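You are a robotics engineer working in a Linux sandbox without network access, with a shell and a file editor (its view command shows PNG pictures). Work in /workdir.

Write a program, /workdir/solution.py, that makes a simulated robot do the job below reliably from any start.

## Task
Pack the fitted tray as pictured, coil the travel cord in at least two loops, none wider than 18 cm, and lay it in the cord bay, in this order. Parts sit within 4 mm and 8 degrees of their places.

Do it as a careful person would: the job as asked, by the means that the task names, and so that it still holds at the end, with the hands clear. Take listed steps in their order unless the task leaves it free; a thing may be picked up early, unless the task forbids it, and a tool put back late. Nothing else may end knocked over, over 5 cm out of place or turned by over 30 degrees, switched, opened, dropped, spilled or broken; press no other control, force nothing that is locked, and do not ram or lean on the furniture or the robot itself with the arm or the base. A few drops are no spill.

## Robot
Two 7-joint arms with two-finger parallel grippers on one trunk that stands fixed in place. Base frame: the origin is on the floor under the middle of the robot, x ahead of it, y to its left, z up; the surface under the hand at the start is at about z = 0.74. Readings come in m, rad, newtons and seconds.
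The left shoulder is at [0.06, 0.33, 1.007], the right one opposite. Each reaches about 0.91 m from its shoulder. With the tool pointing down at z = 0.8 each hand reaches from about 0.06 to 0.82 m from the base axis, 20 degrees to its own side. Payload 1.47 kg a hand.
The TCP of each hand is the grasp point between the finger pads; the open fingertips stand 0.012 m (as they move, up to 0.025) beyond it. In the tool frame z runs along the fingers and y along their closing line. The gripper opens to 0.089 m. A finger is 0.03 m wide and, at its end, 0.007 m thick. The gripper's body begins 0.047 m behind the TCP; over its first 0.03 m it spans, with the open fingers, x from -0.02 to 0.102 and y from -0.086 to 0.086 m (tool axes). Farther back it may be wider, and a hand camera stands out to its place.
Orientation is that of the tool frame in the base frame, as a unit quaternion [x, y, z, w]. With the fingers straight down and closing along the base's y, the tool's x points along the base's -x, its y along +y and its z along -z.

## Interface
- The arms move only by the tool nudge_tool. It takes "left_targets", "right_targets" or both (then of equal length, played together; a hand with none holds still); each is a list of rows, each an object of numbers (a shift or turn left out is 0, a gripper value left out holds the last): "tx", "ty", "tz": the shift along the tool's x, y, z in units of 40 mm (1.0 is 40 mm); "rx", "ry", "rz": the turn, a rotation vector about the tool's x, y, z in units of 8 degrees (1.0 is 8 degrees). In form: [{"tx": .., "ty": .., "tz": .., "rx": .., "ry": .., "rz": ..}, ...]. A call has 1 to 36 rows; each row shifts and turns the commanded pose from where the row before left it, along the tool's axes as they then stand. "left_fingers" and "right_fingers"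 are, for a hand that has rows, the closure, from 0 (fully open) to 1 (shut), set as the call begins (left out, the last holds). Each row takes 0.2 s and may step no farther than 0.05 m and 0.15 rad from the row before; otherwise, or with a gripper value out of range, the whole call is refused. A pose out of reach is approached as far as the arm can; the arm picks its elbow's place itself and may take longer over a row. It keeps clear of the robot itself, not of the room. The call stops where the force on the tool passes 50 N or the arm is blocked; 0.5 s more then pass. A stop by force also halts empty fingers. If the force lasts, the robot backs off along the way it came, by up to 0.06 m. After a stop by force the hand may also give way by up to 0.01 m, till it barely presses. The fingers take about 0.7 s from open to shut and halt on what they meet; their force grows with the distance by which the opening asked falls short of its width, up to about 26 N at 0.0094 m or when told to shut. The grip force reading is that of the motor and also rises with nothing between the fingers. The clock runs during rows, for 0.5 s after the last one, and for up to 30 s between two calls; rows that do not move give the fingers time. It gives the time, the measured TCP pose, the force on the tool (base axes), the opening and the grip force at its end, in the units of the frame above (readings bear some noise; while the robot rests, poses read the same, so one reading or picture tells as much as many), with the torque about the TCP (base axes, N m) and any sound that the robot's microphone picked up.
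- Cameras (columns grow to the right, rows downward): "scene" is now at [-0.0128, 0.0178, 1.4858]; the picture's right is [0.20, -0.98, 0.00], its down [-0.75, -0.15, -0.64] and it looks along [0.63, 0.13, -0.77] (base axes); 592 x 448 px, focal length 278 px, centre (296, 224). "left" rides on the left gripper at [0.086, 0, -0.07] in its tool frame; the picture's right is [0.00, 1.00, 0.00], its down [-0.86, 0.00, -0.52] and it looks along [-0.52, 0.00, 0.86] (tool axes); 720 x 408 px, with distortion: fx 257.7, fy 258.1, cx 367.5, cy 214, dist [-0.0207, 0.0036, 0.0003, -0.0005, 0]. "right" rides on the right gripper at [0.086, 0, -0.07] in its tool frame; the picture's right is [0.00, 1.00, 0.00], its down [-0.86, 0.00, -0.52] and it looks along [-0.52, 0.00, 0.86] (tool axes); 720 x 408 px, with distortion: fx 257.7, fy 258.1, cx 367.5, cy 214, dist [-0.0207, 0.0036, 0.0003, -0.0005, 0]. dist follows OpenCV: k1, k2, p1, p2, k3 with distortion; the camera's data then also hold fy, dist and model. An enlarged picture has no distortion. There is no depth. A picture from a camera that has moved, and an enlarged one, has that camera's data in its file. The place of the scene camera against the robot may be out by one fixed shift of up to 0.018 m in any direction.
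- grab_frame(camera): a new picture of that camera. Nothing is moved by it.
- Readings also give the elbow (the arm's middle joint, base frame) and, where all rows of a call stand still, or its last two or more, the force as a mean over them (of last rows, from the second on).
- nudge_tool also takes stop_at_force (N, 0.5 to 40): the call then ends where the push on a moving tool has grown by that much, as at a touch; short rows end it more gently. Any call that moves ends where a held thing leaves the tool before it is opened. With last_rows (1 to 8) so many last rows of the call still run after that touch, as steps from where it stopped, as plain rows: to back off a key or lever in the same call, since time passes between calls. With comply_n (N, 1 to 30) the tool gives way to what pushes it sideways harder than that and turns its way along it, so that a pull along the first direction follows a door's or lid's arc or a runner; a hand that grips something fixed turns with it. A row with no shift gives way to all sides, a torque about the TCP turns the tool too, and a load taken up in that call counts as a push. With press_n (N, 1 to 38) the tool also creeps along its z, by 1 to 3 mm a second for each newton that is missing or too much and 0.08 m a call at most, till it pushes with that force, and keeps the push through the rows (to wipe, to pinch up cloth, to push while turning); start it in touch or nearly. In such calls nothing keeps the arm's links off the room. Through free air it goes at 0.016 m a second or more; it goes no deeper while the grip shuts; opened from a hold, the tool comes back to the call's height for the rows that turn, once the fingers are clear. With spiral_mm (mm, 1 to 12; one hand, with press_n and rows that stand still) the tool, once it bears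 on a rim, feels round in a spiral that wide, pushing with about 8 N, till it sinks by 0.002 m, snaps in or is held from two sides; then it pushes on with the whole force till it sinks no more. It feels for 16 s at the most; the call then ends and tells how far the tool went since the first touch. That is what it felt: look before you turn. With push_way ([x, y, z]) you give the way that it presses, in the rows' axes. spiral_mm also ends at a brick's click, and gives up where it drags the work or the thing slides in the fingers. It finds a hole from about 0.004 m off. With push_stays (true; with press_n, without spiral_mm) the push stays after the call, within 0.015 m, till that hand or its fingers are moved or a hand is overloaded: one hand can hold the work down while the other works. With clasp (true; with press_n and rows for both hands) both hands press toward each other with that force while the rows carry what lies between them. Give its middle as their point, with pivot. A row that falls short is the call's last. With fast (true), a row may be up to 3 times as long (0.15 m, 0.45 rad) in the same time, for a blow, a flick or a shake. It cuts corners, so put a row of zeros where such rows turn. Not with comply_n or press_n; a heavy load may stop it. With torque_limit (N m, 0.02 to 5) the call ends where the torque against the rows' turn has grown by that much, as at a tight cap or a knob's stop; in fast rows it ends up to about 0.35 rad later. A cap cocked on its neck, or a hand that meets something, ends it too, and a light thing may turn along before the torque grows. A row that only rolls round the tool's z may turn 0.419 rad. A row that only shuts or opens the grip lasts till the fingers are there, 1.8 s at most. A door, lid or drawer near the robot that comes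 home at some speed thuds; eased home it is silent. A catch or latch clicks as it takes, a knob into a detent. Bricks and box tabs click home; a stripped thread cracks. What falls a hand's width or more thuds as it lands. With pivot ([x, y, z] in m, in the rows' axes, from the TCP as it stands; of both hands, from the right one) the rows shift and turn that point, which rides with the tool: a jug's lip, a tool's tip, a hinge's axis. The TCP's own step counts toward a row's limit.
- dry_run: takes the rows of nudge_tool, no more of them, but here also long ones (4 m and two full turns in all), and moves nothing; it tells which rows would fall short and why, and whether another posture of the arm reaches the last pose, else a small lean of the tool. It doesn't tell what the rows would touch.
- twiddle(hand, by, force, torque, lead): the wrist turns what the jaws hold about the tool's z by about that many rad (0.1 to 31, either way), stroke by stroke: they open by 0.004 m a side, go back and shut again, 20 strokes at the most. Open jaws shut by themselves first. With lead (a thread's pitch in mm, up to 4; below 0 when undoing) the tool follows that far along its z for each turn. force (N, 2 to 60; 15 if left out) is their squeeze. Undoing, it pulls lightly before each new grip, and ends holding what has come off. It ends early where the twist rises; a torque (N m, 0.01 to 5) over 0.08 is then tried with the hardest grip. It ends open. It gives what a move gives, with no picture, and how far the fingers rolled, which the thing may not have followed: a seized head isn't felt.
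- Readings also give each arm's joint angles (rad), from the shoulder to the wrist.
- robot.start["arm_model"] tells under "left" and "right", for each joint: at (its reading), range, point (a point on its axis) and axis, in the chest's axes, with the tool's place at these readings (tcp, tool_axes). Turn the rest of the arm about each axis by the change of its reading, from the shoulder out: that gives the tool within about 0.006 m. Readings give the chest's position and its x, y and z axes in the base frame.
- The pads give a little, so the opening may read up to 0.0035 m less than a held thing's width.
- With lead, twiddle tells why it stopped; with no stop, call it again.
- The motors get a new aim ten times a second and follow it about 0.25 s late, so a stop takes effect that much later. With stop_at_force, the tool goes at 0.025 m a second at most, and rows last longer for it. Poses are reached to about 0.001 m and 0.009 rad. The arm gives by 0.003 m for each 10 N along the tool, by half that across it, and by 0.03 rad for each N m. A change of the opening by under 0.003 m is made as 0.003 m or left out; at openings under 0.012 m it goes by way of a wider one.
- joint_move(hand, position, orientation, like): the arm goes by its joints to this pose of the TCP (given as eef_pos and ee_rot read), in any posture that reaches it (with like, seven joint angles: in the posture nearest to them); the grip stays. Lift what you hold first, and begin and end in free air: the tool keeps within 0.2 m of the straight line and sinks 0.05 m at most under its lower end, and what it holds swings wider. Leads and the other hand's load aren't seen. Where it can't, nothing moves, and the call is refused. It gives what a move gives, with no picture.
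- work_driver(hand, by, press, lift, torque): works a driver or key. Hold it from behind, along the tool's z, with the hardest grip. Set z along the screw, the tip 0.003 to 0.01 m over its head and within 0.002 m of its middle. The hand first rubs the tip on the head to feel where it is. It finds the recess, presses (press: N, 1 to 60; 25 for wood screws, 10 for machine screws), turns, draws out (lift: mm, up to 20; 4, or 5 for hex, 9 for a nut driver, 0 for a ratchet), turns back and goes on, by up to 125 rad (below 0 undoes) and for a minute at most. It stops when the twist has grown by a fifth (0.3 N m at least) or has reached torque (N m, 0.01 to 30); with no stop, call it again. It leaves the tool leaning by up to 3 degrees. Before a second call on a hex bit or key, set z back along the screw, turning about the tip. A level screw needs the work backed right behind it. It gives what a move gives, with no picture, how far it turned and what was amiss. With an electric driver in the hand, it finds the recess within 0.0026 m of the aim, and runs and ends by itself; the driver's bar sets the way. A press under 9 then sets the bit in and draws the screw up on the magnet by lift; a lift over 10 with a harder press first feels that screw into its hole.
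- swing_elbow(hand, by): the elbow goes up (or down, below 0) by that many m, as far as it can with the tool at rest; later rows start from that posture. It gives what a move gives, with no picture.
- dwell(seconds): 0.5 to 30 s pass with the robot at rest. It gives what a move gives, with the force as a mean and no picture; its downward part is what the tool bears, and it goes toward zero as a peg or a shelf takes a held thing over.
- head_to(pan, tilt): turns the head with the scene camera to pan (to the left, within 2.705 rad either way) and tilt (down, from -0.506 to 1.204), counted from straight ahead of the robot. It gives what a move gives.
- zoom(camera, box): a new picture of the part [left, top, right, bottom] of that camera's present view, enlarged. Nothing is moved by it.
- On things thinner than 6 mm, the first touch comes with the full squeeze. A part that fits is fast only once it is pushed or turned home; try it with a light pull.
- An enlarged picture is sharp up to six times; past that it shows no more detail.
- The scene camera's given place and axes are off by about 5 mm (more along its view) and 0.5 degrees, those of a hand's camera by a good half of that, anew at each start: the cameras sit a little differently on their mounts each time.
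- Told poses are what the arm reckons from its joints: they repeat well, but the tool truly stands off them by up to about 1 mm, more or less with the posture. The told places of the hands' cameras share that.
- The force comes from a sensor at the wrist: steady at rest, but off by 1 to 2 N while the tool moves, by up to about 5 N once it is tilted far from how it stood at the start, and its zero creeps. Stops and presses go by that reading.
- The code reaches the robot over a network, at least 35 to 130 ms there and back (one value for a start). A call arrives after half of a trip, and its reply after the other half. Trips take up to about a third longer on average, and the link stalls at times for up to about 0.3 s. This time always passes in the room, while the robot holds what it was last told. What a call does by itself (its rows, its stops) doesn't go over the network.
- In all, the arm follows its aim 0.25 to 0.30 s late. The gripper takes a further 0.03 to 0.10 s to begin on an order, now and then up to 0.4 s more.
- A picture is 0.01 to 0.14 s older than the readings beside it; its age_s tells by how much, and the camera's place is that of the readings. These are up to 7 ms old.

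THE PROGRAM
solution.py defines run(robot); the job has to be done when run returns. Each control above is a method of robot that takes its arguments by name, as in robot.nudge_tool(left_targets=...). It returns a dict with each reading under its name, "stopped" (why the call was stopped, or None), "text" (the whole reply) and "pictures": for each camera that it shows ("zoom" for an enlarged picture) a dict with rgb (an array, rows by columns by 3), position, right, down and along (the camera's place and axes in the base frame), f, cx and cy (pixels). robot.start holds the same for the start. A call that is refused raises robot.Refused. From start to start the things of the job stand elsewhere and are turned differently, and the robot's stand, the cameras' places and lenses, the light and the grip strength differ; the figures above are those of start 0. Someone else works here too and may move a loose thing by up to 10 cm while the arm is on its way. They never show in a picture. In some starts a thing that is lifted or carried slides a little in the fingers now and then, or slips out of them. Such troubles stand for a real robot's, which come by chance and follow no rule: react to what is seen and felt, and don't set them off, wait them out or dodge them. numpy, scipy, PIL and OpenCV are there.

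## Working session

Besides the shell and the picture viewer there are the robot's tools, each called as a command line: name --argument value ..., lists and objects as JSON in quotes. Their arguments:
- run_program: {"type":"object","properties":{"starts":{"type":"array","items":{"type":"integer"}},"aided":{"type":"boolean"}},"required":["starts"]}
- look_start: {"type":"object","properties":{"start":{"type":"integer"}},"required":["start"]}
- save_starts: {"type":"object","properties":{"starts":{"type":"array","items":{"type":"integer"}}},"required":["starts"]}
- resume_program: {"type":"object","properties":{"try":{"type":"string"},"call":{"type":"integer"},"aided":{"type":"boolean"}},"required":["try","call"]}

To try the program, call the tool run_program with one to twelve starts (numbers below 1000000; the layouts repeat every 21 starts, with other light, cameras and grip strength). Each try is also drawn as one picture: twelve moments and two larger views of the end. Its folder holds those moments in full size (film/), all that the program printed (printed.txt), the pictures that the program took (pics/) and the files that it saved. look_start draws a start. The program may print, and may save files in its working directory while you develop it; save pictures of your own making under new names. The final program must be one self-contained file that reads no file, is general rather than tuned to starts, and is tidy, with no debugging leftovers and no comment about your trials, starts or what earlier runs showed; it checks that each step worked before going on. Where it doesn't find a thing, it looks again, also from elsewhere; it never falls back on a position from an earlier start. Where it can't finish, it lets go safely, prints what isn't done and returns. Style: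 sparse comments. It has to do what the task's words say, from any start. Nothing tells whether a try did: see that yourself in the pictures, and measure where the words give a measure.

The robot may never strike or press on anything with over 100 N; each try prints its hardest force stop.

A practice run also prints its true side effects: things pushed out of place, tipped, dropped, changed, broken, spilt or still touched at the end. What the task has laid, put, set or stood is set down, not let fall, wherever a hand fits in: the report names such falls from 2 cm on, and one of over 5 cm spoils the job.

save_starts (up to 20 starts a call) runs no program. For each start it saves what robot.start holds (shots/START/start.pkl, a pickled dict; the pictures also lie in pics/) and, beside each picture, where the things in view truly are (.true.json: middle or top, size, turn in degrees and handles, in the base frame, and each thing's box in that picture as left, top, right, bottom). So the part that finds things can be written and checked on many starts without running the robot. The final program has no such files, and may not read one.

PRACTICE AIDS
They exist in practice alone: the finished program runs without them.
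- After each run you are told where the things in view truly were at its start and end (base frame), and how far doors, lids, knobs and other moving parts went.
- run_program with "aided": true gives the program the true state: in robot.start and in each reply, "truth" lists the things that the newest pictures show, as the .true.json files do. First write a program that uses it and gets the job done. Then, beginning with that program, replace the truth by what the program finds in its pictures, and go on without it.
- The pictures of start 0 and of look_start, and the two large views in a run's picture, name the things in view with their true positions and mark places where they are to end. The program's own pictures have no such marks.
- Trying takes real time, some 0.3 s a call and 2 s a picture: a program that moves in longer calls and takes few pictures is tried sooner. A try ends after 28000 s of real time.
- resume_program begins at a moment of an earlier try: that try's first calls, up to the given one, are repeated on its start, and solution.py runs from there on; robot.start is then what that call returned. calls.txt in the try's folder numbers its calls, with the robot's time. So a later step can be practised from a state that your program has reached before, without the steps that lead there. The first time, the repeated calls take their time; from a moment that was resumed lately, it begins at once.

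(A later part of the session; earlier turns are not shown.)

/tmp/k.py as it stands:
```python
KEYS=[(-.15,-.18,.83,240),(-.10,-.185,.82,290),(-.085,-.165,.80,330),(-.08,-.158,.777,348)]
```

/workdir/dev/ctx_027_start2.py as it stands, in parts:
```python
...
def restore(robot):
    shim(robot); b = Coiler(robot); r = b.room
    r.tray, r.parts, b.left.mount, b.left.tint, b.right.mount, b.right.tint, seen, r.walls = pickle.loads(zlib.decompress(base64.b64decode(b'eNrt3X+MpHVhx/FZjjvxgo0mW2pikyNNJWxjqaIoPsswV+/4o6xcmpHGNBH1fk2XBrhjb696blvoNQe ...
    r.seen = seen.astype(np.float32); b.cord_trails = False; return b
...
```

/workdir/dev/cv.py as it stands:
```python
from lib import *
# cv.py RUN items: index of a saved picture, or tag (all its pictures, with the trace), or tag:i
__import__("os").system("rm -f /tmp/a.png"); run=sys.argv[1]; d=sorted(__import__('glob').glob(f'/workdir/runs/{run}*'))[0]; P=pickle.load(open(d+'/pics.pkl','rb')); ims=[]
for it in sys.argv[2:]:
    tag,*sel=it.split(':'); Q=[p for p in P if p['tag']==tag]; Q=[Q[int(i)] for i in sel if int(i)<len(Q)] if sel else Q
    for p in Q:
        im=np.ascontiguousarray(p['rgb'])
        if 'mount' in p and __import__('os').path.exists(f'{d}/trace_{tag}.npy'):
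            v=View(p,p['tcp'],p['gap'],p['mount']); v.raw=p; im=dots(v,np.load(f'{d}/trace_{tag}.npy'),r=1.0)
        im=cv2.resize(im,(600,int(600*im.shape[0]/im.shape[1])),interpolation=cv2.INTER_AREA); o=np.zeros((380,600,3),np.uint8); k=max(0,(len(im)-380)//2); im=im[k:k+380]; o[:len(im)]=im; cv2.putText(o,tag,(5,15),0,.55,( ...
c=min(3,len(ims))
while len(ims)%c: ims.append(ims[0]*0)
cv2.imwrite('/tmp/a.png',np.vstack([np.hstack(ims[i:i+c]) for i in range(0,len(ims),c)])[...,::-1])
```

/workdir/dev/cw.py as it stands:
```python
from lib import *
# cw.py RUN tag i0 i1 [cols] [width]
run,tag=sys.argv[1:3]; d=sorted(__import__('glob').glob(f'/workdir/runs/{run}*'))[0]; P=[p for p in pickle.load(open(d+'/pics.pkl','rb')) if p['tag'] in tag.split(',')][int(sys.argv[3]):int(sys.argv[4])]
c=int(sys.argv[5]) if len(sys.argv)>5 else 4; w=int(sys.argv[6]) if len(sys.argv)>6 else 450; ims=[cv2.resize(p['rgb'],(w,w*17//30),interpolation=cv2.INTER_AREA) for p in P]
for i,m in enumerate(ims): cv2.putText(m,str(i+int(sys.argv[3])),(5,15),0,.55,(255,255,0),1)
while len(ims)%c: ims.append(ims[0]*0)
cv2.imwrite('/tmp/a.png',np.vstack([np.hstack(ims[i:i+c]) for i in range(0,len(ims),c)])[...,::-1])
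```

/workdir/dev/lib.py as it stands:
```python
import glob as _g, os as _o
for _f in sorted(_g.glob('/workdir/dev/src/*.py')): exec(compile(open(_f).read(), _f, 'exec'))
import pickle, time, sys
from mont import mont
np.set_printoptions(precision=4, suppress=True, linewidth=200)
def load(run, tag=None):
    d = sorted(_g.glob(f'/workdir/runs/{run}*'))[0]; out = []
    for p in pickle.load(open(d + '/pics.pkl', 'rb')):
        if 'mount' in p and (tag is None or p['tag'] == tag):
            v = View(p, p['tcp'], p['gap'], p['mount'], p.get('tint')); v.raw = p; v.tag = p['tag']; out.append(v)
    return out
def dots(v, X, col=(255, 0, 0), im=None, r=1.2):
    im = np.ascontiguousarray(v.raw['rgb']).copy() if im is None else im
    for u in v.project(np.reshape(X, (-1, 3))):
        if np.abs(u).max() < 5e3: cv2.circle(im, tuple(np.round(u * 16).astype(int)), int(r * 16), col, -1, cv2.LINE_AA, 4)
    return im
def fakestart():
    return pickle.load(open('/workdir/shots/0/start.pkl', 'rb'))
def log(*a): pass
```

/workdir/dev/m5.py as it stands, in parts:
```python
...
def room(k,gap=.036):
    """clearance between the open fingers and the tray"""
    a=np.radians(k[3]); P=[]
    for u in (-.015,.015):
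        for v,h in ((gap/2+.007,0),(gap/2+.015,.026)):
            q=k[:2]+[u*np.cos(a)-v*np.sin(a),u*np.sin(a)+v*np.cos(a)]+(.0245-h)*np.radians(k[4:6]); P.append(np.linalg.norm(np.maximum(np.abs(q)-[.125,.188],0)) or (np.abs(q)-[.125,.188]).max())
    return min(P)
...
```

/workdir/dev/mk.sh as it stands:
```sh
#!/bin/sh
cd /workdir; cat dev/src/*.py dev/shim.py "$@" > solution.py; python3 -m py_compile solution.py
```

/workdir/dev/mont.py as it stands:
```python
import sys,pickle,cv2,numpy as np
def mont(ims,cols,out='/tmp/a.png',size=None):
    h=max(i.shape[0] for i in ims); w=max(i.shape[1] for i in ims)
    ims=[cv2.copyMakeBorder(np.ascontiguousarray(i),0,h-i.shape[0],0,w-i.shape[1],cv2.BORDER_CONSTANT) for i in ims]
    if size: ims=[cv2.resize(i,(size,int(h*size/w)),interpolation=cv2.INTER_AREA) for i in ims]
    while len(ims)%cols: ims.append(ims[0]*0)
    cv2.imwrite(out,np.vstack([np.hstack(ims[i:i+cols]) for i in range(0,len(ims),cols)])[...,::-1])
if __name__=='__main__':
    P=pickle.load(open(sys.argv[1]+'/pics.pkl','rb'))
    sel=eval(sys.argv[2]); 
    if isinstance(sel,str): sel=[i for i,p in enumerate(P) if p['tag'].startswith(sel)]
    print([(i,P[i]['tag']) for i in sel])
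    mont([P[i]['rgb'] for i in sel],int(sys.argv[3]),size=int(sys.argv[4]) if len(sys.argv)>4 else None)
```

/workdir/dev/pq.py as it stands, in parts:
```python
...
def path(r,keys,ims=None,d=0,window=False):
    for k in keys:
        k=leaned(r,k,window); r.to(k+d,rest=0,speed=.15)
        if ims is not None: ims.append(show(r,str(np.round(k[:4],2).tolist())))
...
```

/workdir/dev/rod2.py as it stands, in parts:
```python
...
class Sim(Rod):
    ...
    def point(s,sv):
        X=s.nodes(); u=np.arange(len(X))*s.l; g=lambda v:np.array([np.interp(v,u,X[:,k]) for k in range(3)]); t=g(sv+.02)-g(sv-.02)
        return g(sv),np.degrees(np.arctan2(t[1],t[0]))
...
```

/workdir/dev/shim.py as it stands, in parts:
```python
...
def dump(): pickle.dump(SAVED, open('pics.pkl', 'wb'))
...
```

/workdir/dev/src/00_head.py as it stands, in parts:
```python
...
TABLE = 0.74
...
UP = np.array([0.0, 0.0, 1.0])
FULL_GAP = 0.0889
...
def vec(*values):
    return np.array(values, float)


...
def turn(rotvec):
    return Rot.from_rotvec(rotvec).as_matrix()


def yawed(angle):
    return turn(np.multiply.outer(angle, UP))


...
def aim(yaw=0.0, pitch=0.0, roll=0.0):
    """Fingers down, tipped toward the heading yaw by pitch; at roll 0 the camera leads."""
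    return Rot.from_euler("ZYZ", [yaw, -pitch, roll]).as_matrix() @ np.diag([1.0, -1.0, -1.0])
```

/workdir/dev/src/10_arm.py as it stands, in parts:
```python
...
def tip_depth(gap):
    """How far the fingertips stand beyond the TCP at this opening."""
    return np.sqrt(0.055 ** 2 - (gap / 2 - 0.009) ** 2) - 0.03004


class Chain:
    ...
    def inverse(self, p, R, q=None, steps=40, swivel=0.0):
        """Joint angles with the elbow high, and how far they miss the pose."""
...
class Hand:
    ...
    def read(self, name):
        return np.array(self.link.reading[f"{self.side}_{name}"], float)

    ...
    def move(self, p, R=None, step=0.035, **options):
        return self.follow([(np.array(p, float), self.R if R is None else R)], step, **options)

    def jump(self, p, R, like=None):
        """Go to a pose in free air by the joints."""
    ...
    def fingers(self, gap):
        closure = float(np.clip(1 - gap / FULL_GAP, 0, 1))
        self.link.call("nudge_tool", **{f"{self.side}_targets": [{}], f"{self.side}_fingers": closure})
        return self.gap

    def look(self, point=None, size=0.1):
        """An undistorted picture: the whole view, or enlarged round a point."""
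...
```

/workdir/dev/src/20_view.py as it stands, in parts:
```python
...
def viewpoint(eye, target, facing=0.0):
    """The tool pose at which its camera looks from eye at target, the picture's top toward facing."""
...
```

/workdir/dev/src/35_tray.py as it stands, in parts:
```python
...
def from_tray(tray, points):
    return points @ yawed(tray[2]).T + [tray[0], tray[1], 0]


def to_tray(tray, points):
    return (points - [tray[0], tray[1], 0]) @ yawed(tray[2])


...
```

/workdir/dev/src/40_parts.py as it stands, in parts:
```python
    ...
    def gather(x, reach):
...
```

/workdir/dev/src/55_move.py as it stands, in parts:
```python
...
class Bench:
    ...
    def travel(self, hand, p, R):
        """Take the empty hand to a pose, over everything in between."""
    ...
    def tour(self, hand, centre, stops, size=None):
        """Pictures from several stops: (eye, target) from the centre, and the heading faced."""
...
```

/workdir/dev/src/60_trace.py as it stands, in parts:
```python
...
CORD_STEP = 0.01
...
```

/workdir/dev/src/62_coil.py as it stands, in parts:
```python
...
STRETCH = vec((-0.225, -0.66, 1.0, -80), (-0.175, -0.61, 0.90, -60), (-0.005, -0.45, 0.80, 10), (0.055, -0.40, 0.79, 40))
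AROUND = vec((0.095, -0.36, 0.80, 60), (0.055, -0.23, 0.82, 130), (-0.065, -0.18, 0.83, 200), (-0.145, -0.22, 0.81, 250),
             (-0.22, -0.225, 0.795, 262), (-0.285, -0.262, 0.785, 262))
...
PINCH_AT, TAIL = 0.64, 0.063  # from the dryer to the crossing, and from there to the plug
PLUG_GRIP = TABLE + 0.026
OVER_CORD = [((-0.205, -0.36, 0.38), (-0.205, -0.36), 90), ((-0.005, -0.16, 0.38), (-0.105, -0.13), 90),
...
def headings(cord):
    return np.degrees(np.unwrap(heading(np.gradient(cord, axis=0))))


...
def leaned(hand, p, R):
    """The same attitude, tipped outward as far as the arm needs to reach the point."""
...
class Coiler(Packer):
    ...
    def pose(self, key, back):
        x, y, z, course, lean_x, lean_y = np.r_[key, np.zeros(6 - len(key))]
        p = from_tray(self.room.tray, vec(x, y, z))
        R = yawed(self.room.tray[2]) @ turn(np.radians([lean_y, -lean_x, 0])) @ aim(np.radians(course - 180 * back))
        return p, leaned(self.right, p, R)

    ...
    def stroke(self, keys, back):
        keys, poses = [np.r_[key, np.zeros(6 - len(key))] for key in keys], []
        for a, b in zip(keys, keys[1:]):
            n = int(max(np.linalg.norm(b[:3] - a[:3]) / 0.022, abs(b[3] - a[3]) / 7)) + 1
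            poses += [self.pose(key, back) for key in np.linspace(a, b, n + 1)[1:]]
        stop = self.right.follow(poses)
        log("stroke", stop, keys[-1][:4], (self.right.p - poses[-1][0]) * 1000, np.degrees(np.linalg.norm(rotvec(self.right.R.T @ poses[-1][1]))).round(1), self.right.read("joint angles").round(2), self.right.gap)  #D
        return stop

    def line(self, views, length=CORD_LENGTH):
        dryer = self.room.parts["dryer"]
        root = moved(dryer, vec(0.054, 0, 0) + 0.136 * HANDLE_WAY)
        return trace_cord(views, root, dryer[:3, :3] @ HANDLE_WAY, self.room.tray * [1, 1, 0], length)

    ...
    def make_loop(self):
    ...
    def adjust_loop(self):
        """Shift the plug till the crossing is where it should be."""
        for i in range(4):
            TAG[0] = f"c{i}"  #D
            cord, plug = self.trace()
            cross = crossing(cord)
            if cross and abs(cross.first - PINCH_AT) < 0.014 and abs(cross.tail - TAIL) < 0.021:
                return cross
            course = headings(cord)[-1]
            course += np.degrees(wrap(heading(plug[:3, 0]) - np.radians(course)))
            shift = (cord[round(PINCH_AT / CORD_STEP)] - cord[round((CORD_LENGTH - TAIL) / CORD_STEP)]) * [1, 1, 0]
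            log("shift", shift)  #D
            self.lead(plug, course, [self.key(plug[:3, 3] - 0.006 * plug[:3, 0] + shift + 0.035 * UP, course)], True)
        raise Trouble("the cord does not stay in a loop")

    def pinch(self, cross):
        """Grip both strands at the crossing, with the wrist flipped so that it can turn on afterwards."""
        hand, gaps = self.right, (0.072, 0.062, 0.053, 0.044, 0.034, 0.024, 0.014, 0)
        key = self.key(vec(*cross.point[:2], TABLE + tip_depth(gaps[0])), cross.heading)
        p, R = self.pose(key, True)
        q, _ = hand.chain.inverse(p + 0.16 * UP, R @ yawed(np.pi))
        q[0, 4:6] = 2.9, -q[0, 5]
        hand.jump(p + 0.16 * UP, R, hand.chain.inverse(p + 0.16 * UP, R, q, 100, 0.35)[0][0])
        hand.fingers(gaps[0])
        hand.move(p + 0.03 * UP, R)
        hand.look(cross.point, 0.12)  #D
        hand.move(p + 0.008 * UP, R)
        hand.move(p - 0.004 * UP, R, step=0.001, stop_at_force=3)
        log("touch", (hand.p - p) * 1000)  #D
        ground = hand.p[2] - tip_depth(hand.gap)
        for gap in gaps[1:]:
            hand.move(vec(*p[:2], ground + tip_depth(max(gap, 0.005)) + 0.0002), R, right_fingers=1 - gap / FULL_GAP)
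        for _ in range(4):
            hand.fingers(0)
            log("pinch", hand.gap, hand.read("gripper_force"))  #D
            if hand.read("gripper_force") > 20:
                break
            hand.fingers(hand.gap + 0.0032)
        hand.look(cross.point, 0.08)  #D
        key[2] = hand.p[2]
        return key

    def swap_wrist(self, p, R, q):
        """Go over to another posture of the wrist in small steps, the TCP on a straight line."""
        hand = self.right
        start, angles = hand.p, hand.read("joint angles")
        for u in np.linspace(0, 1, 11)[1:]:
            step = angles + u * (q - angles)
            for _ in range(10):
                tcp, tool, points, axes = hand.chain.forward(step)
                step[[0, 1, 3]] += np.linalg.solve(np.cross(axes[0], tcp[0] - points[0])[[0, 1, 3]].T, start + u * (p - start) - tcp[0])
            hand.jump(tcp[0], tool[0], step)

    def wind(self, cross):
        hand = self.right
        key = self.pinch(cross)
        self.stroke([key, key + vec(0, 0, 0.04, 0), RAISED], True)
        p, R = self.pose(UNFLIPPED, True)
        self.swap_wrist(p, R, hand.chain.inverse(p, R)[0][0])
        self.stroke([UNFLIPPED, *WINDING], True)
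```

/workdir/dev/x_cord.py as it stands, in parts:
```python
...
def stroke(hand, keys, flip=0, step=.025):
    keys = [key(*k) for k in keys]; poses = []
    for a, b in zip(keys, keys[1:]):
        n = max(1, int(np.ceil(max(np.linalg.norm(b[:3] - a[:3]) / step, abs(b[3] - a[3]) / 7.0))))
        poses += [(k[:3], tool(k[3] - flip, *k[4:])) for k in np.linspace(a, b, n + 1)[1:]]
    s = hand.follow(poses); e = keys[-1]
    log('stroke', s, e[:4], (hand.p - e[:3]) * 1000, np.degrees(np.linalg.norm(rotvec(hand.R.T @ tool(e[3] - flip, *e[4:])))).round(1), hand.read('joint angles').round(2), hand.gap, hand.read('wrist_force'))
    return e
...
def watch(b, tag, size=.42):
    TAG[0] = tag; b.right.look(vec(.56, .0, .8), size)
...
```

resume_program --try "036_start7" --call 432 --aided true

```text
start 7: the program ran to its end; ended at 725 s after 14 calls; force stops 0; side effects: none; picture: runs/037_start7/film.png
truly, at the start (base frame, m): blue travel dryer middle [0.731, 0.453, 0.761], turned -92.0 degrees; diffuser bowl middle [0.67, -0.222, 0.768], turned -88.0 degrees; styling nozzle middle [0.897, -0.21, 0.767], turned 29.0 degrees; plug adapter middle [0.424, -0.366, 0.76], turned -84.0 degrees; heat spray middle [0.534, -0.162, 0.775], turned -32.0 degrees; round brush middle [0.768, -0.198, 0.755], turned -91.0 degrees; heat spray cap middle [0.403, -0.157, 0.752], turned -163.0 degrees; travel cord middle [0.511, 0.258, 0.743]; cord bay top [0.586, 0.012, 0.745], turned -90.0 degrees; travel dryer plug middle [0.465, -0.223, 0.748], turned -180.0 degrees; fitted tray middle [0.625, 0.11, 0.762], turned -90.0 degrees; motor carrier middle [0.6, -0.43, 0.752], turned -90.0 degrees; lint filter middle [0.5, -0.44, 0.749], turned -90.0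 degrees; mica sleeve middle [0.7, -0.44, 0.771], turned -90.0 degrees; fan rotor middle [0.6, -0.53, 0.753], turned -90.0 degrees; filter cap middle [0.5, -0.53, 0.752], turned -90.0 degrees
truly, at the end (base frame, m): blue travel dryer middle [0.596, 0.196, 0.781], turned -88.0 degrees; diffuser bowl middle [0.635, 0.158, 0.773], turned -73.0 degrees; styling nozzle middle [0.715, 0.258, 0.772], turned 91.0 degrees; plug adapter middle [0.714, 0.194, 0.765], turned -90.0 degrees; heat spray middle [0.715, 0.136, 0.78], turned -34.0 degrees; round brush middle [0.711, 0.013, 0.761], turned -91.0 degrees; heat spray cap middle [0.715, 0.136, 0.807], turned -164.0 degrees; travel cord middle [0.57, 0.006, 0.757]; cord bay top [0.586, 0.011, 0.745], turned -90.0 degrees; travel dryer plug middle [0.612, -0.059, 0.757], turned -89.0 degrees; fitted tray middle [0.625, 0.109, 0.762], turned -90.0 degrees; packing leaflet middle [0.888, 0.112, 0.873], turned -88.0 degrees
```

```bash
cd /workdir; cat runs/037*/log.txt; python3 dev/cv.py 037 z
```

```text
0.49853372194550255 0.07820475846529007 41.25296124941946 #6
```

View /tmp/a.png

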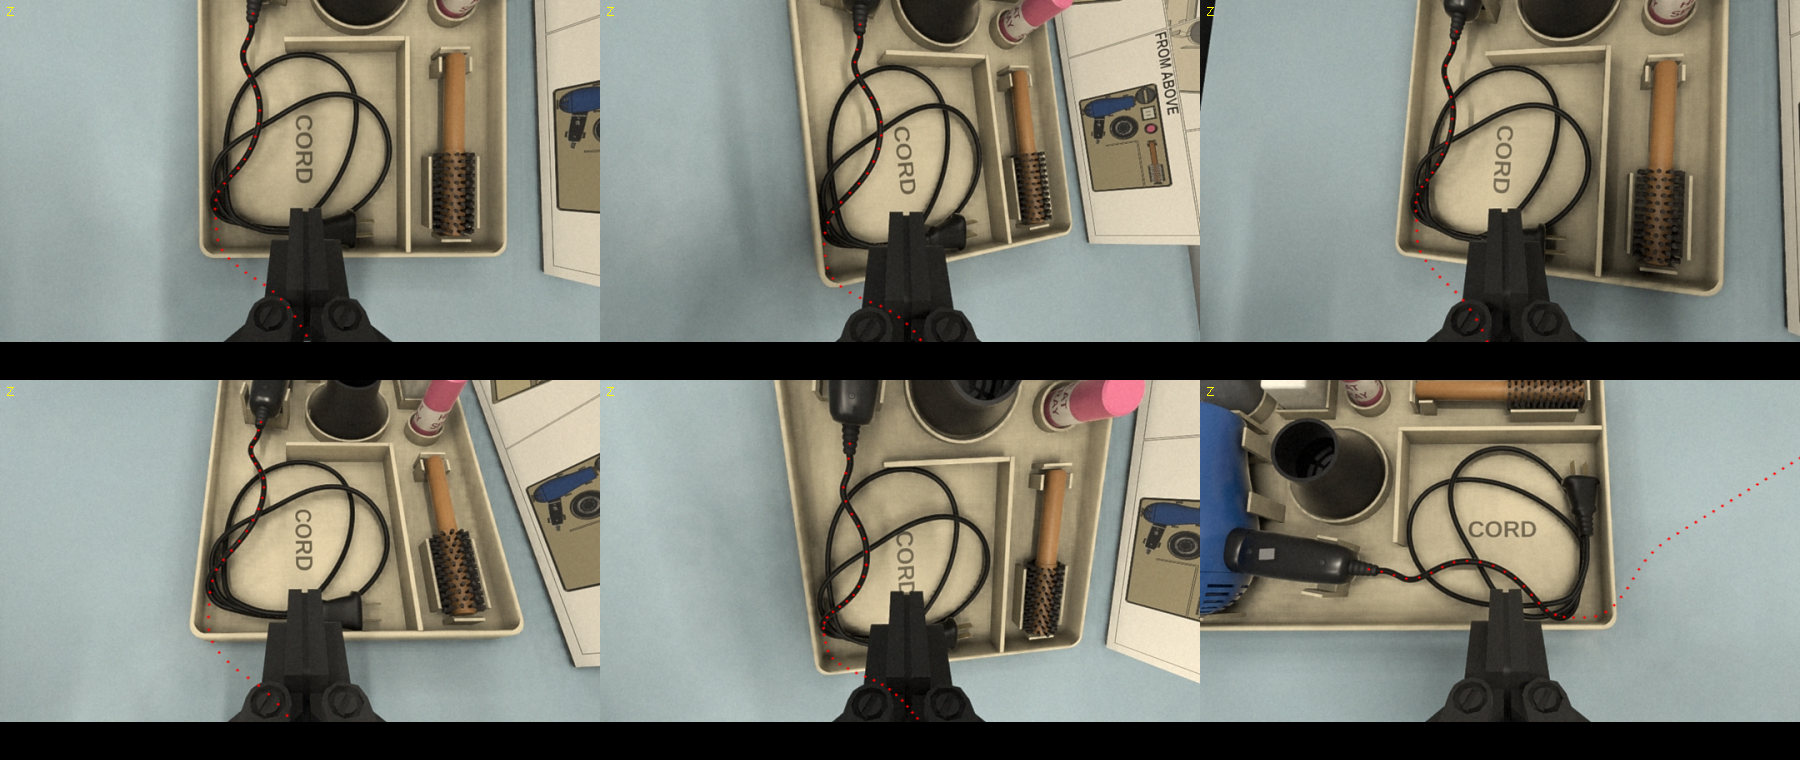

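```bash
cd /workdir; cat runs/028_start7/log.txt | cut -c1-220; cat runs/029_start7/log.txt | cut -c1-220; cat dev/e_c1.py; cat dev/lib.py; python3 - <<'EOF'
import sys; sys.path.insert(0,'dev')
from lib import *
tray=pickle.load(open('runs/027_start7/room.pkl','rb'))[0]
import glob
for f in sorted(glob.glob('runs/028_start7/trace_c*.npy')):
    c=np.load(f); X=to_tray(tray,c); H=headings(c); print(f); print([(i,*(X[i,:2]*1000).round().astype(int).tolist(),int(H[i])) for i in (50,55,58,61,64,67,100,103,105,108,110)])
EOF
```

```text
trace 0.67 0.52 end [-0.1607 -0.3289  0.7417] -33.0 plug [-0.1218 -0.3521  0.749 ] -31.0 0.34 None #4
plug [ 0.329  -0.6431  0.    ] 0.75 #5
stroke None [ 0.1 -0.4  0.8 40. ] [ 0.4208 -0.9634  0.    ] 0.3 [-0.   0.8  0.1  1.5 -0.1  0.8 -0.6] 0.0257 #5
plug [ 0.0676 -0.3952  0.749 ] 15.0 0.53 #7
plug [-0.2058  0.3056  0.    ] 0.89 #8
stroke None [ -0.3  -0.3   0.8 262. ] [-0.2  2.  -0.1] 0.4 [-0.9  0.1  1.4  2.7 -0.2  0.4 -0.7] 0.0261 #8
trace 0.65 0.53 end [-0.2757 -0.1956  0.7535] 240.0 plug [-0.2937 -0.2266  0.749 ] -118.0 0.44 Crossing(first=np.float64(0.6388384754990927), tail=np.float64(0.02595281306715047), point=array([ 0.365 , -0.0642,  0.75  ])
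shift [-0.0289 -0.0163 -0.    ] #12
plug [ 0.4 -1.4  0. ] 0.81 #13
stroke None [ -0.3  -0.2   0.8 242. ] [-0.0477 -0.4467  0.    ] 0.5 [ 0.6 -0.   0.1  2.8  0.   0.4 -0.4] 0.0265 #13
trace 0.66 0.53 end [-0.2999 -0.2075  0.7501] 240.0 plug [-0.3219 -0.2402  0.749 ] -123.0 0.61 Crossing(first=np.float64(0.6468239564428313), tail=np.float64(0.04591651542649733), point=array([ 0.3596, -0.0683,  0.7472])
shift [-0.0151  0.0021 -0.    ] #17
plug [ 0.5767 -0.6931  0.    ] 0.8 #18
stroke None [ -0.3  -0.2   0.8 237.2] [0.1 1.2 0.4] 0.4 [ 0.7 -0.1  0.1  2.8  0.   0.4 -0.3] 0.0261 #18
trace 0.65 0.52 end [-0.3143 -0.1986  0.7492] 230.0 plug [-0.3383 -0.2277  0.749 ] -129.0 0.61 Crossing(first=np.float64(0.636842105263158), tail=np.float64(0.04591651542649733), point=array([ 0.3475, -0.062 ,  0.7445]),
shift [-0.0132 -0.0063 -0.    ] #22
plug [ 0.313  -0.2513  0.    ] 0.82 #23
stroke None [ -0.3  -0.2   0.8 230.8] [-0.2737 -0.2092  0.    ] 0.1 [ 0.7 -0.1  0.   2.8  0.   0.4 -0.1] 0.0261 #23
trace 0.66 0.52 end [-0.3195 -0.1875  0.7472] 219.0 plug [-0.3472 -0.2175  0.749 ] -134.0 0.63 Crossing(first=np.float64(0.6328493647912886), tail=np.float64(0.04392014519056264), point=array([ 0.3434, -0.0556,  0.7431])
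shift [-0.0142 -0.0089 -0.    ] #27
plug [ 0.2029 -0.6486  0.    ] 0.8 #28
stroke None [ -0.4  -0.2   0.8 225.9] [-0.0502  0.5555 -0.5   ] 0.4 [ 0.8 -0.1  0.   2.8  0.   0.4  0. ] 0.0261 #28
trace 0.66 0.54 end [-0.3035 -0.2119  0.7492] 245.0 plug [-0.3223 -0.2389  0.749 ] -122.0 0.64 [0.6388] [0.0519] [ 0.357  -0.0659  0.746 ] [-114.8] [92.8] #4
touch [ 0.1104 -0.2089  0.3234] #5
pinch 0.0047 27.9 #5
stroke None [ -0.2  -0.3   0.9 -85. ] [ 0.9  1.1 -0.5] 0.4 [ 0.   0.4  0.4  1.9  3.  -1.   2. ] 0.0047 #6
stroke None [ -0.1  -0.2   0.8 350. ] [-0.9753  0.9954 -0.3   ] 0.4 [ 0.1  0.8  0.6  1.6 -0.6  1.  -2. ] 0.0047 #6
def run(robot):
    b = restore(robot); R, L = b.right, b.left
    try:
        b.make_loop(); cross = b.adjust_loop()
        b.park(R); leftwatch(b); TAG[0] = 'p'
        b.go = lambda hand, p, Q: b.travel(hand, p, Q)
        b.travel(R, cross.point + .2 * UP, aim(np.radians(cross.heading)))
        b.wind(cross); watchl(b, 'w')
        R.fingers(.012); R.fingers(.02); R.move(R.p - .04 * R.R[:, 2], step=.005); R.move(R.p + .12 * UP); watchl(b, 'w')
        del b.go; TAG[0] = 'e'; R.fingers(0)
        b.tour(R, from_tray(b.room.tray, BAY), [((-.03, -.09, .27), (0, 0), 90), ((-.09, .03, .27), (0, 0), 90), ((.07, 0, .27), (0, 0), 90), ((0, 0, .3), (0, 0), 90)], .25)
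    except Trouble as t: print('gave up', t)
    finally: dump()
import glob as _g, os as _o
for _f in sorted(_g.glob('/workdir/dev/src/*.py')): exec(compile(open(_f).read(), _f, 'exec'))
import pickle, time, sys
from mont import mont
np.set_printoptions(precision=4, suppress=True, linewidth=200)
def load(run, tag=None):
    d = sorted(_g.glob(f'/workdir/runs/{run}*'))[0]; out = []
    for p in pickle.load(open(d + '/pics.pkl', 'rb')):
        if 'mount' in p and (tag is None or p['tag'] == tag):
            v = View(p, p['tcp'], p['gap'], p['mount'], p.get('tint')); v.raw = p; v.tag = p['tag']; out.append(v)
    return out
def dots(v, X, col=(255, 0, 0), im=None, r=1.2):
    im = np.ascontiguousarray(v.raw['rgb']).copy() if im is None else im
    for u in v.project(np.reshape(X, (-1, 3))):
        if np.abs(u).max() < 5e3: cv2.circle(im, tuple(np.round(u * 16).astype(int)), int(r * 16), col, -1, cv2.LINE_AA, 4)
    return im
def fakestart():
    return pickle.load(open('/workdir/shots/0/start.pkl', 'rb'))
def log(*a): pass
runs/028_start7/trace_c0.npy
[(50, -283, -38, -66), (55, -275, -87, -87), (58, -272, -117, -84), (61, -269, -147, -77), (64, -260, -175, -66), (67, -245, -201, -51), (100, -192, -151, 188), (103, -221, -157, 193), (105, -240, -162, 201), (108, -265, -179, 229), (110, -276, -196, 239)]
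runs/028_start7/trace_c1.npy
[(50, -286, -35, -66), (55, -278, -83, -90), (58, -278, -113, -87), (61, -275, -143, -82), (64, -268, -172, -72), (67, -255, -199, -56), (100, -214, -166, 188), (103, -243, -172, 193), (105, -263, -177, 196), (108, -288, -191, 224), (110, -300, -208, 239)]
runs/028_start7/trace_c2.npy
[(50, -290, -36, -69), (55, -284, -86, -90), (58, -284, -116, -90), (61, -284, -146, -82), (64, -277, -175, -72), (67, -264, -202, -56), (100, -225, -163, 185), (103, -254, -167, 188), (105, -274, -171, 196), (108, -301, -184, 219), (110, -314, -199, 229)]
runs/028_start7/trace_c3.npy
[(50, -293, -34, -66), (55, -286, -83, -90), (58, -287, -113, -90), (61, -286, -143, -84), (64, -280, -173, -72), (67, -268, -200, -61), (100, -226, -162, 183), (103, -256, -163, 183), (105, -276, -165, 188), (108, -303, -176, 211), (110, -319, -188, 219)]
```

```bash
cd /workdir; python3 - <<'EOF'
import re
s=open('dev/src/62_coil.py').read()
a=s.index('AROUND = '); b=s.index('PLUG_GRIP')
s=s[:a]+'''AROUND = vec((0.095, -0.36, 0.80, 60), (0.055, -0.23, 0.82, 130), (-0.065, -0.17, 0.83, 200), (-0.145, -0.2, 0.81, 245),
             (-0.23, -0.2, 0.795, 250), (-0.33, -0.228, 0.785, 244))
RAISED = vec(-0.205, -0.30, 0.88, -85)
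ROUND_AGAIN = vec((-0.105, -0.28, 0.90, 75), (-0.11, -0.21, 0.87, 130), (-0.16, -0.17, 0.84, 175), (-0.17, -0.19, 0.80, 200),
                  (-0.185, -0.16, 0.795, 205))
INTO_BAY = vec((-0.146, -0.171, 0.83, 240), (-0.10, -0.178, 0.82, 290), (-0.085, -0.163, 0.80, 330), (-0.08, -0.158, 0.777, 348))
LEAD, PINCH_AT, TAIL = 0.21, 0.62, 0.05  # from the dryer to the first and to the second loop, and from that to the plug
WATCH = ((-0.27, 0.08, 0.28), (-0.2, -0.04), -75)
'''+s[b:]
s=s.replace('''        x, y, z, course, lean_x, lean_y = np.r_[key, np.zeros(6 - len(key))]
        p = from_tray(self.room.tray, vec(x, y, z))
        R = yawed(self.room.tray[2]) @ turn(np.radians([lean_y, -lean_x, 0])) @ aim(np.radians(course - 180 * back))
        return p, leaned(self.right, p, R)''','''        p = from_tray(self.room.tray, key[:3])
        return p, leaned(self.right, p, aim(self.room.tray[2] + np.radians(key[3] - 180 * back)))''')
s=s.replace('''        keys, poses = [np.r_[key, np.zeros(6 - len(key))] for key in keys], []''','''        poses = []''')
s=s.replace('abs(cross.tail - TAIL) < 0.021','abs(cross.tail - TAIL) < 0.013')
a=s.index('    def pinch('); b=s.index('    def swap_wrist')
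s=s[:a]+'''    def gather(self, p, R, gaps):
        """Find the table with the open fingers and shut them along it."""
        hand = self.right
        hand.move(vec(*p[:2], TABLE + tip_depth(gaps[0]) - 0.004), R, step=0.001, stop_at_force=3)
        ground = hand.p[2] - tip_depth(hand.gap)
        log("touch", round(ground, 4))  #D
        for gap in gaps[1:]:
            hand.move(vec(*p[:2], ground + tip_depth(max(gap, 0.005)) + 0.0002), R, right_fingers=1 - gap / FULL_GAP)
        for _ in range(4):
            hand.fingers(0)
            log("pinch", hand.gap, hand.read("gripper_force"))  #D
            if hand.read("gripper_force") > 20:
                break
            hand.fingers(hand.gap + 0.0032)

    def pinch(self, cross):
        """Grip both strands at the crossing, with the wrist flipped so that it can turn on afterwards."""
        hand, gaps = self.right, (0.072, 0.062, 0.053, 0.044, 0.034, 0.024, 0.014, 0)
        key = self.key(vec(*cross.point[:2], TABLE + tip_depth(0.005)), cross.heading)
        p, R = self.pose(key, True)
        q, _ = hand.chain.inverse(p + 0.16 * UP, R @ yawed(np.pi))
        q[0, 4:6] = 2.9, -q[0, 5]
        hand.jump(p + 0.16 * UP, R, hand.chain.inverse(p + 0.16 * UP, R, q, 100, 0.35)[0][0])
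        hand.fingers(gaps[0])
        hand.move(p + 0.003 * UP, R)
        self.gather(p, R, gaps)
        return key

'''+s[b:]
a=s.index('    def wind(')
s=s[:a]+'''    def watch(self, length):
        """The first stretch of the cord, seen from both hands."""
        middle = from_tray(self.room.tray, vec(-0.16, -0.15, 0.76))
        return self.line([self.left.look(middle, 0.3), self.right.look()], length)[0]

    def second_loop(self, key):
        """Lead the pinched ring round onto the cord's first stretch and take that into the grip too."""
        hand = self.right
        self.stroke([key, key + vec(0, 0, 0.04, 0), RAISED], True)
        p, R = self.pose(ROUND_AGAIN[0], True)
        self.swap_wrist(p, R, hand.chain.inverse(p, R)[0][0])
        eye, target, facing = WATCH
        centre = vec(*self.room.tray[:2], TABLE)
        self.travel(self.left, *viewpoint(centre + eye, centre + [*target, 0.02], np.radians(facing)))
        self.stroke(ROUND_AGAIN, True)
        TAG[0] = "w"  #D
        cord, i = self.watch(0.3), round(LEAD / CORD_STEP)
        key = self.key(vec(*cord[i, :2], 0.775), headings(cord)[i] + 355)
        log("lower", key * [1000, 1000, 1000, 1], cord[i, 2].round(3))  #D
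        self.stroke([ROUND_AGAIN[-1], key + vec(0, 0, 0.015, 0), key], True)
        for gap in (0.012, 0.02, 0.028):
            hand.fingers(gap)
        self.watch(0.02)  #D
        self.gather(*self.pose(key, True), (0.028, 0.02, 0.012, 0))
        key[2] = hand.p[2]
        return key

    def stow(self, key):
        hand = self.right
        raised = vec(*(key[:2] + [0.008, 0]), 0.83, key[3] + 5)
        self.stroke([key, raised], True)
        cord = self.watch(LEAD - 0.03)
        log("lead", (cord[-1] - hand.p) @ hand.R * 1000)  #D
        self.stroke([raised, *INTO_BAY[:3]], True)
        self.watch(0.02)  #D
        self.stroke(INTO_BAY[2:], True)
        self.watch(0.02)  #D
        for gap in (0.012, 0.018, 0.026):
            hand.fingers(gap)
        hand.move(hand.p + 0.03 * UP, step=0.004)
        hand.move(hand.p + 0.09 * UP)
'''
open('dev/src/62_coil.py','w').write(s)
EOF
cat > dev/e_c1.py <<'EOF'
OVER_BAY = [((-0.04, -0.15, 0.27), (-0.04, -0.15), 90), ((-0.15, -0.15, 0.27), (-0.05, -0.15), 90), ((0.03, -0.15, 0.27), (-0.04, -0.15), 90), ((-0.12, -0.1, 0.27), (-0.11, -0.1), 0)]
def run(robot):
    b = restore(robot); R, L = b.right, b.left
    try:
        b.make_loop(); cross = b.adjust_loop()
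        b.stow(b.second_loop(b.pinch(cross)))
        TAG[0] = 'z'; R.fingers(0); b.tour(R, b.room.tray, OVER_BAY, .4)
    except Trouble as t: print('gave up', t)
    finally: dump()
EOF
cat > dev/ov.py <<'EOF'
from lib import *
# ov.py RUN... : one row per run: last loop view, the left's watch pictures, the end
rows=[]
for run in sys.argv[1:]:
  for d in sorted(__import__('glob').glob(f'/workdir/runs/{run}*')):
    P=pickle.load(open(d+'/pics.pkl','rb')); c=[p for p in P if p['tag'][:1]=='c' and len(p['tag'])==2]; w=[p for p in P if p['tag']=='w']; z=[p for p in P if p['tag']=='z']
    Q=c[-2:-1]+w[-10::2]+z[-4:-3]; ims=[]
    for p in Q:
        im=p['rgb']; h,W=im.shape[:2]; im=im[:,(W-h*5//4)//2:(W+h*5//4)//2]; ims.append(cv2.resize(im,(275,220),interpolation=cv2.INTER_AREA))
    ims+=[np.zeros((220,275,3),np.uint8)]*(7-len(ims)); im=np.hstack(ims); cv2.putText(im,d[-11:],(3,14),0,.5,(255,255,0),1); rows.append(im)
cv2.imwrite('/tmp/a.png',np.vstack(rows)[...,::-1])
EOF
sh dev/mk.sh dev/ctx_027_start2.py dev/e_c1.py
```

```text
(no output)
```

resume_program --try "027_start2" --call 263 --aided true

```text
start 2: the program ran to its end; ended at 671 s after 120 calls; force stops 1, the hardest at 50 N; side effects: none; picture: runs/038_start2/film.png
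truly, at the start (base frame, m): blue travel dryer middle [0.731, 0.403, 0.761], turned -92.0 degrees; diffuser bowl middle [0.557, -0.265, 0.768], turned -88.0 degrees; styling nozzle middle [0.661, -0.195, 0.767], turned -99.0 degrees; plug adapter middle [0.889, -0.184, 0.76], turned 78.0 degrees; heat spray middle [0.707, -0.405, 0.775], turned -59.0 degrees; round brush middle [0.737, -0.246, 0.755], turned -88.0 degrees; heat spray cap middle [0.797, -0.196, 0.752], turned 58.0 degrees; travel cord middle [0.511, 0.208, 0.743]; cord bay top [0.586, -0.038, 0.745], turned -90.0 degrees; fitted tray middle [0.625, 0.06, 0.762], turned -90.0 degrees; filter cap middle [0.5, -0.58, 0.752], turned -90.0 degrees; lint filter middle [0.5, -0.49, 0.749], turned -90.0 degrees; fan rotor middle [0.6, -0.58, 0.753], turned -90.0 degrees; outlet grille middle [0.495, -0.9, 0.749], turned -90.0 degrees; motor carrier middle [0.6, -0.48, 0.752], turned -90.0 degrees
truly, at the end (base frame, m): blue travel dryer middle [0.596, 0.146, 0.781], turned -89.0 degrees; diffuser bowl middle [0.635, 0.106, 0.773], turned -88.0 degrees; styling nozzle middle [0.716, 0.208, 0.772], turned -89.0 degrees; plug adapter middle [0.716, 0.143, 0.765], turned 90.0 degrees; heat spray middle [0.716, 0.086, 0.78], turned 16.0 degrees; round brush middle [0.712, -0.037, 0.761], turned -90.0 degrees; heat spray cap middle [0.716, 0.086, 0.809], turned 72.0 degrees; travel cord middle [0.513, -0.111, 0.769]; cord bay top [0.586, -0.04, 0.745], turned -90.0 degrees; travel dryer plug middle [0.479, -0.132, 0.754], turned -169.0 degrees; fitted tray middle [0.625, 0.058, 0.762], turned -90.0 degrees; packing leaflet middle [0.877, 0.083, 0.873], turned -89.0 degrees
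```

```bash
cd /workdir; grep -v "^stroke None" runs/038*/log.txt | cut -c1-170; python3 dev/ov.py 038
```

```text
trace 0.57 0.4 end [-0.1555 -0.3322  0.7417] -34.0 plug [-0.1216 -0.3512  0.749 ] -30.0 0.28 #4
plug [ 0.2142 -0.1128  0.    ] 0.76 #5
plug [ 0.0681 -0.3948  0.749 ] 16.0 0.51 #7
plug [0.3843 0.0387 0.    ] 0.88 #8
stroke stopped in row 12 ..: the force on the tool passed its limit at 5 [ -0.3  -0.2   0.8 244. ] [ 0.5  1.9 -1.2] 0.4 [-0.4 -0.2  1.2  2.9  0.6  0.4 -0.9] 0.0259 #8
trace 0.56 0.4 end [-0.3132 -0.1875  0.746 ] 239.0 plug [-0.3316 -0.216   0.749 ] -124.0 0.63 [0.6129] [0.0539] [ 0.3517 -0.093   0.7427] [-121.1] [81.5] #12
touch 0.7403 #12
pinch 0.0048 7.4 #12
pinch 0.0048 22.7 #12
lower [-163.  -176.4  775.   228.3] 0.754 #14
touch 0.7404 #16
pinch 0.0041 27.9 #16
lead [22.2 11.8 64.7] #18
```

View /tmp/a.png

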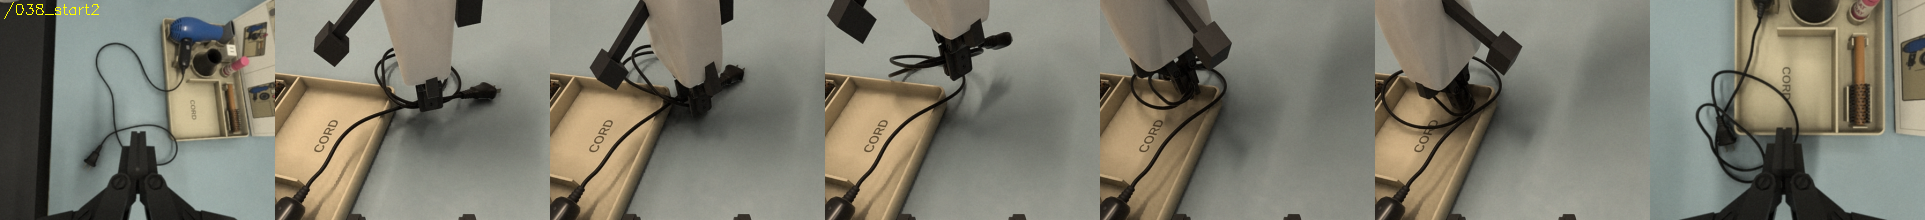

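```bash
cd /workdir; python3 dev/cw.py 038 w 0 6 2 700; grep -n "joint_move" runs/038*/calls.txt | tail -5; tail -1 runs/038*/calls.txt; sed -n '325,384p' runs/038*/calls.txt | awk '{printf "%s:%s ", $1, $4}'
```

```text
375:375 660.1 s joint_move
376:376 662.1 s joint_move
378:378 663.7 s joint_move
380:380 666.0 s joint_move
382:382 670.5 s joint_move
383 670.6 s zoom
325:nudge_tool 326:nudge_tool 327:nudge_tool 328:nudge_tool 329:nudge_tool 330:nudge_tool 331:nudge_tool 332:nudge_tool 333:nudge_tool 334:nudge_tool 335:joint_move 336:joint_move 337:joint_move 338:joint_move 339:joint_move 340:joint_move 341:joint_move 342:joint_move 343:joint_move 344:joint_move 345:joint_move 346:nudge_tool 347:zoom 348:zoom 349:nudge_tool 350:nudge_tool 351:nudge_tool 352:nudge_tool 353:zoom 354:zoom 355:nudge_tool 356:nudge_tool 357:nudge_tool 358:nudge_tool 359:nudge_tool 360:nudge_tool 361:zoom 362:zoom 363:nudge_tool 364:zoom 365:zoom 366:nudge_tool 367:zoom 368:zoom 369:nudge_tool 370:nudge_tool 371:nudge_tool 372:nudge_tool 373:nudge_tool 374:nudge_tool 375:joint_move 376:joint_move 377:zoom 378:joint_move 379:zoom 380:joint_move 381:zoom 382:joint_move 383:zoom 
```

View /tmp/a.png

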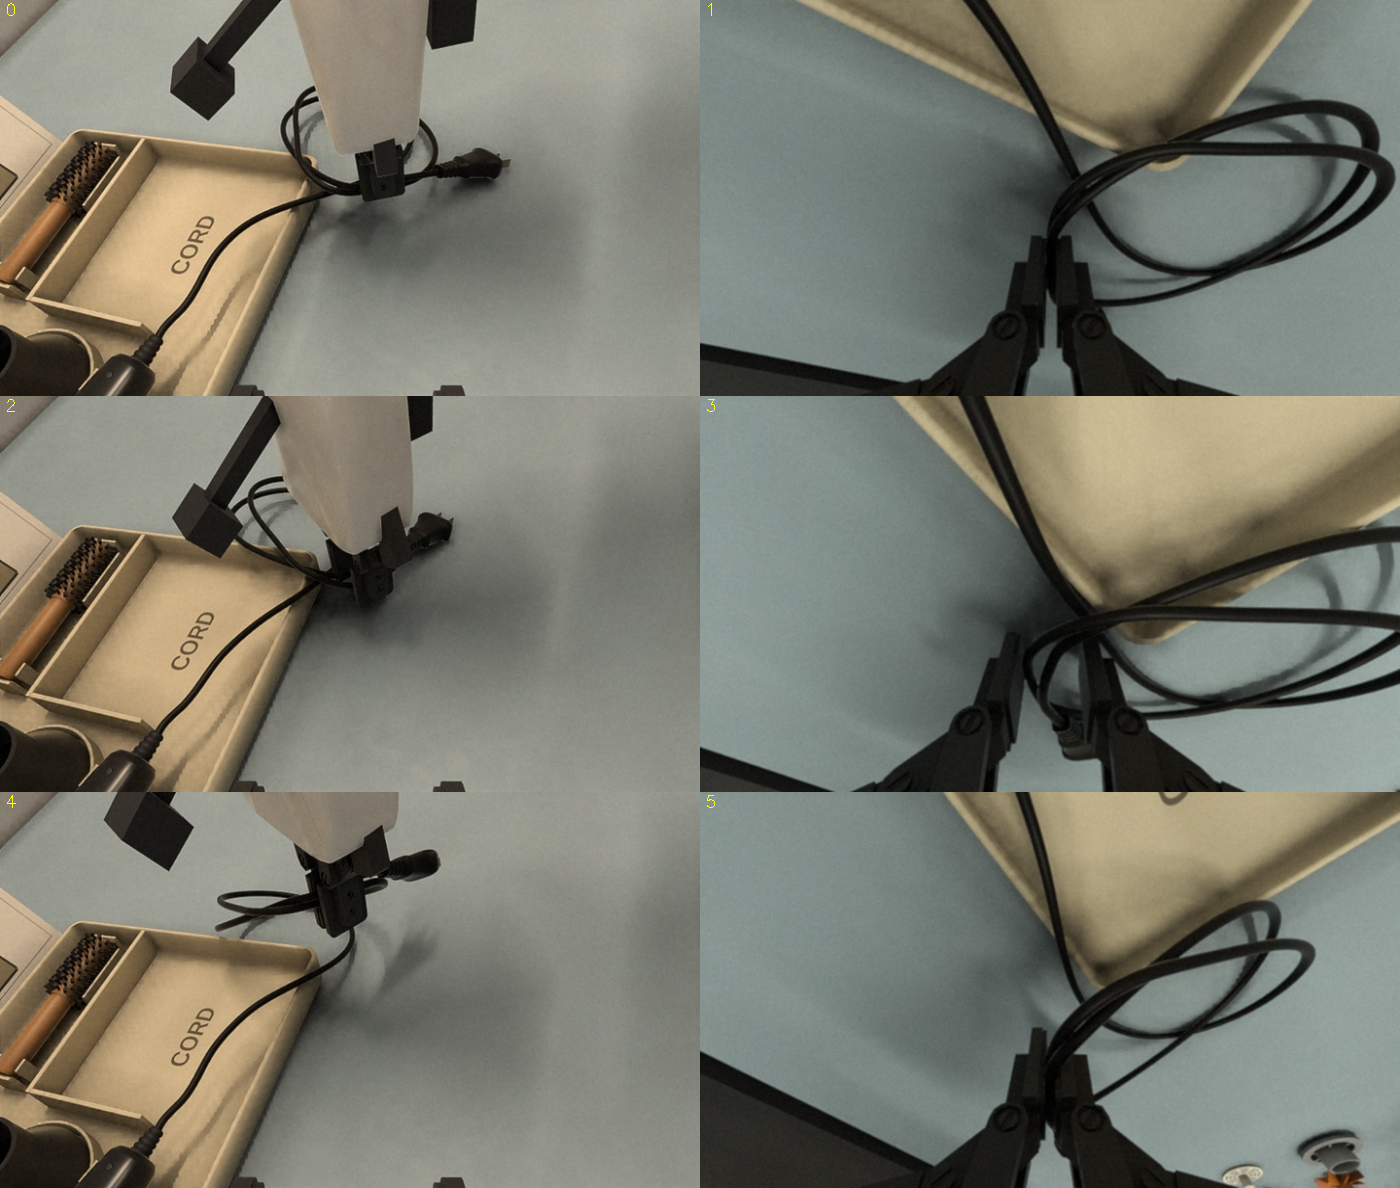

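```bash
cd /workdir; cat > dev/e_d4.py <<'EOF'
def run(robot):
    b = restore(robot); R, L = b.right, b.left; TAG[0] = 'w'
    def seen():
        cord = b.watch(.3); X = to_tray(b.room.tray, cord); H = headings(cord) + 360
        log(to_tray(b.room.tray, R.p) * 1000, np.c_[X[15:28:3] * 1000, H[15:28:3]].round().astype(int).tolist()); return X, H
    try:
        k = ROUND_AGAIN[0]
        for n in KEYS:
            n = vec(*n); b.stroke([k, n], True); k = n
            if n[2] < .83: X, H = seen()
        for z in (.785, .775):
            n = vec(*X[21, :2], z, k[3]); b.stroke([k, n], True); k = n; X, H = seen()
    except Trouble as t: print('gave up', t)
    finally: dump()
EOF
echo "KEYS=[(-.11,-.21,.87,130),(-.19,-.15,.84,165),(-.25,-.13,.81,185),(-.25,-.13,.79,185)]" > /tmp/k.py; sh dev/mk.sh dev/ctx_027_start2.py dev/e_d4.py /tmp/k.py
```

```text
(no output)
```

resume_program --try "038_start2" --call 345 --aided true

```text
start 2: the program ran to its end; ended at 643 s after 14 calls; force stops 0; side effects: ds cord is still touched; picture: runs/039_start2/film.png
truly, at the start (base frame, m): blue travel dryer middle [0.731, 0.403, 0.761], turned -92.0 degrees; diffuser bowl middle [0.557, -0.265, 0.768], turned -88.0 degrees; styling nozzle middle [0.661, -0.195, 0.767], turned -99.0 degrees; plug adapter middle [0.889, -0.184, 0.76], turned 78.0 degrees; heat spray middle [0.707, -0.405, 0.775], turned -59.0 degrees; round brush middle [0.737, -0.246, 0.755], turned -88.0 degrees; heat spray cap middle [0.797, -0.196, 0.752], turned 58.0 degrees; travel cord middle [0.511, 0.208, 0.743]; cord bay top [0.586, -0.038, 0.745], turned -90.0 degrees; fitted tray middle [0.625, 0.06, 0.762], turned -90.0 degrees; filter cap middle [0.5,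 -0.58, 0.752], turned -90.0 degrees; lint filter middle [0.5, -0.49, 0.749], turned -90.0 degrees; fan rotor middle [0.6, -0.58, 0.753], turned -90.0 degrees; outlet grille middle [0.495, -0.9, 0.749], turned -90.0 degrees; motor carrier middle [0.6, -0.48, 0.752], turned -90.0 degrees
truly, at the end (base frame, m): blue travel dryer middle [0.597, 0.148, 0.781], turned -90.0 degrees; diffuser bowl middle [0.636, 0.109, 0.773], turned -88.0 degrees; styling nozzle middle [0.716, 0.21, 0.772], turned -89.0 degrees; plug adapter middle [0.716, 0.145, 0.765], turned 90.0 degrees; heat spray middle [0.716, 0.088, 0.78], turned 16.0 degrees; round brush middle [0.712, -0.036, 0.76], turned -90.0 degrees; heat spray cap middle [0.717, 0.088, 0.809], turned 72.0 degrees; travel cord middle [0.458, -0.088, 0.76]; cord bay top [0.586, -0.038, 0.745], turned -90.0 degrees; travel dryer plug middle [0.368, -0.088, 0.758], turned 122.0 degrees; fitted tray middle [0.625, 0.06, 0.762], turned -90.0 degrees; lint filter middle [0.5, -0.49, 0.749], turned -90.0 degrees; motor carrier middle [0.6, -0.48, 0.752], turned -90.0 degrees
```

```bash
cd /workdir; grep -v "^stroke None" runs/039*/log.txt | cut -c1-200; python3 dev/cw.py 039 w 0 8 4 450
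```

```text
[-251.1 -130.   810.9] [[-167, -105, 760, 215], [-190, -123, 754, 213], [-214, -141, 749, 223], [-235, -162, 745, 231], [-250, -187, 742, 246]] #2
[-250.1 -129.5  790.5] [[-168, -108, 759, 215], [-192, -125, 753, 218], [-216, -143, 748, 220], [-236, -164, 745, 231], [-251, -190, 743, 251]] #4
[-215.9 -143.4  784.7] [[-155, -116, 765, 213], [-180, -131, 758, 210], [-207, -143, 755, 192], [-236, -145, 760, 182], [-265, -148, 756, 187]] #6
[-206.5 -143.5  774.5] [[-153, -116, 762, 213], [-177, -131, 752, 213], [-203, -144, 746, 192], [-232, -146, 754, 182], [-262, -147, 751, 182]] #8
```

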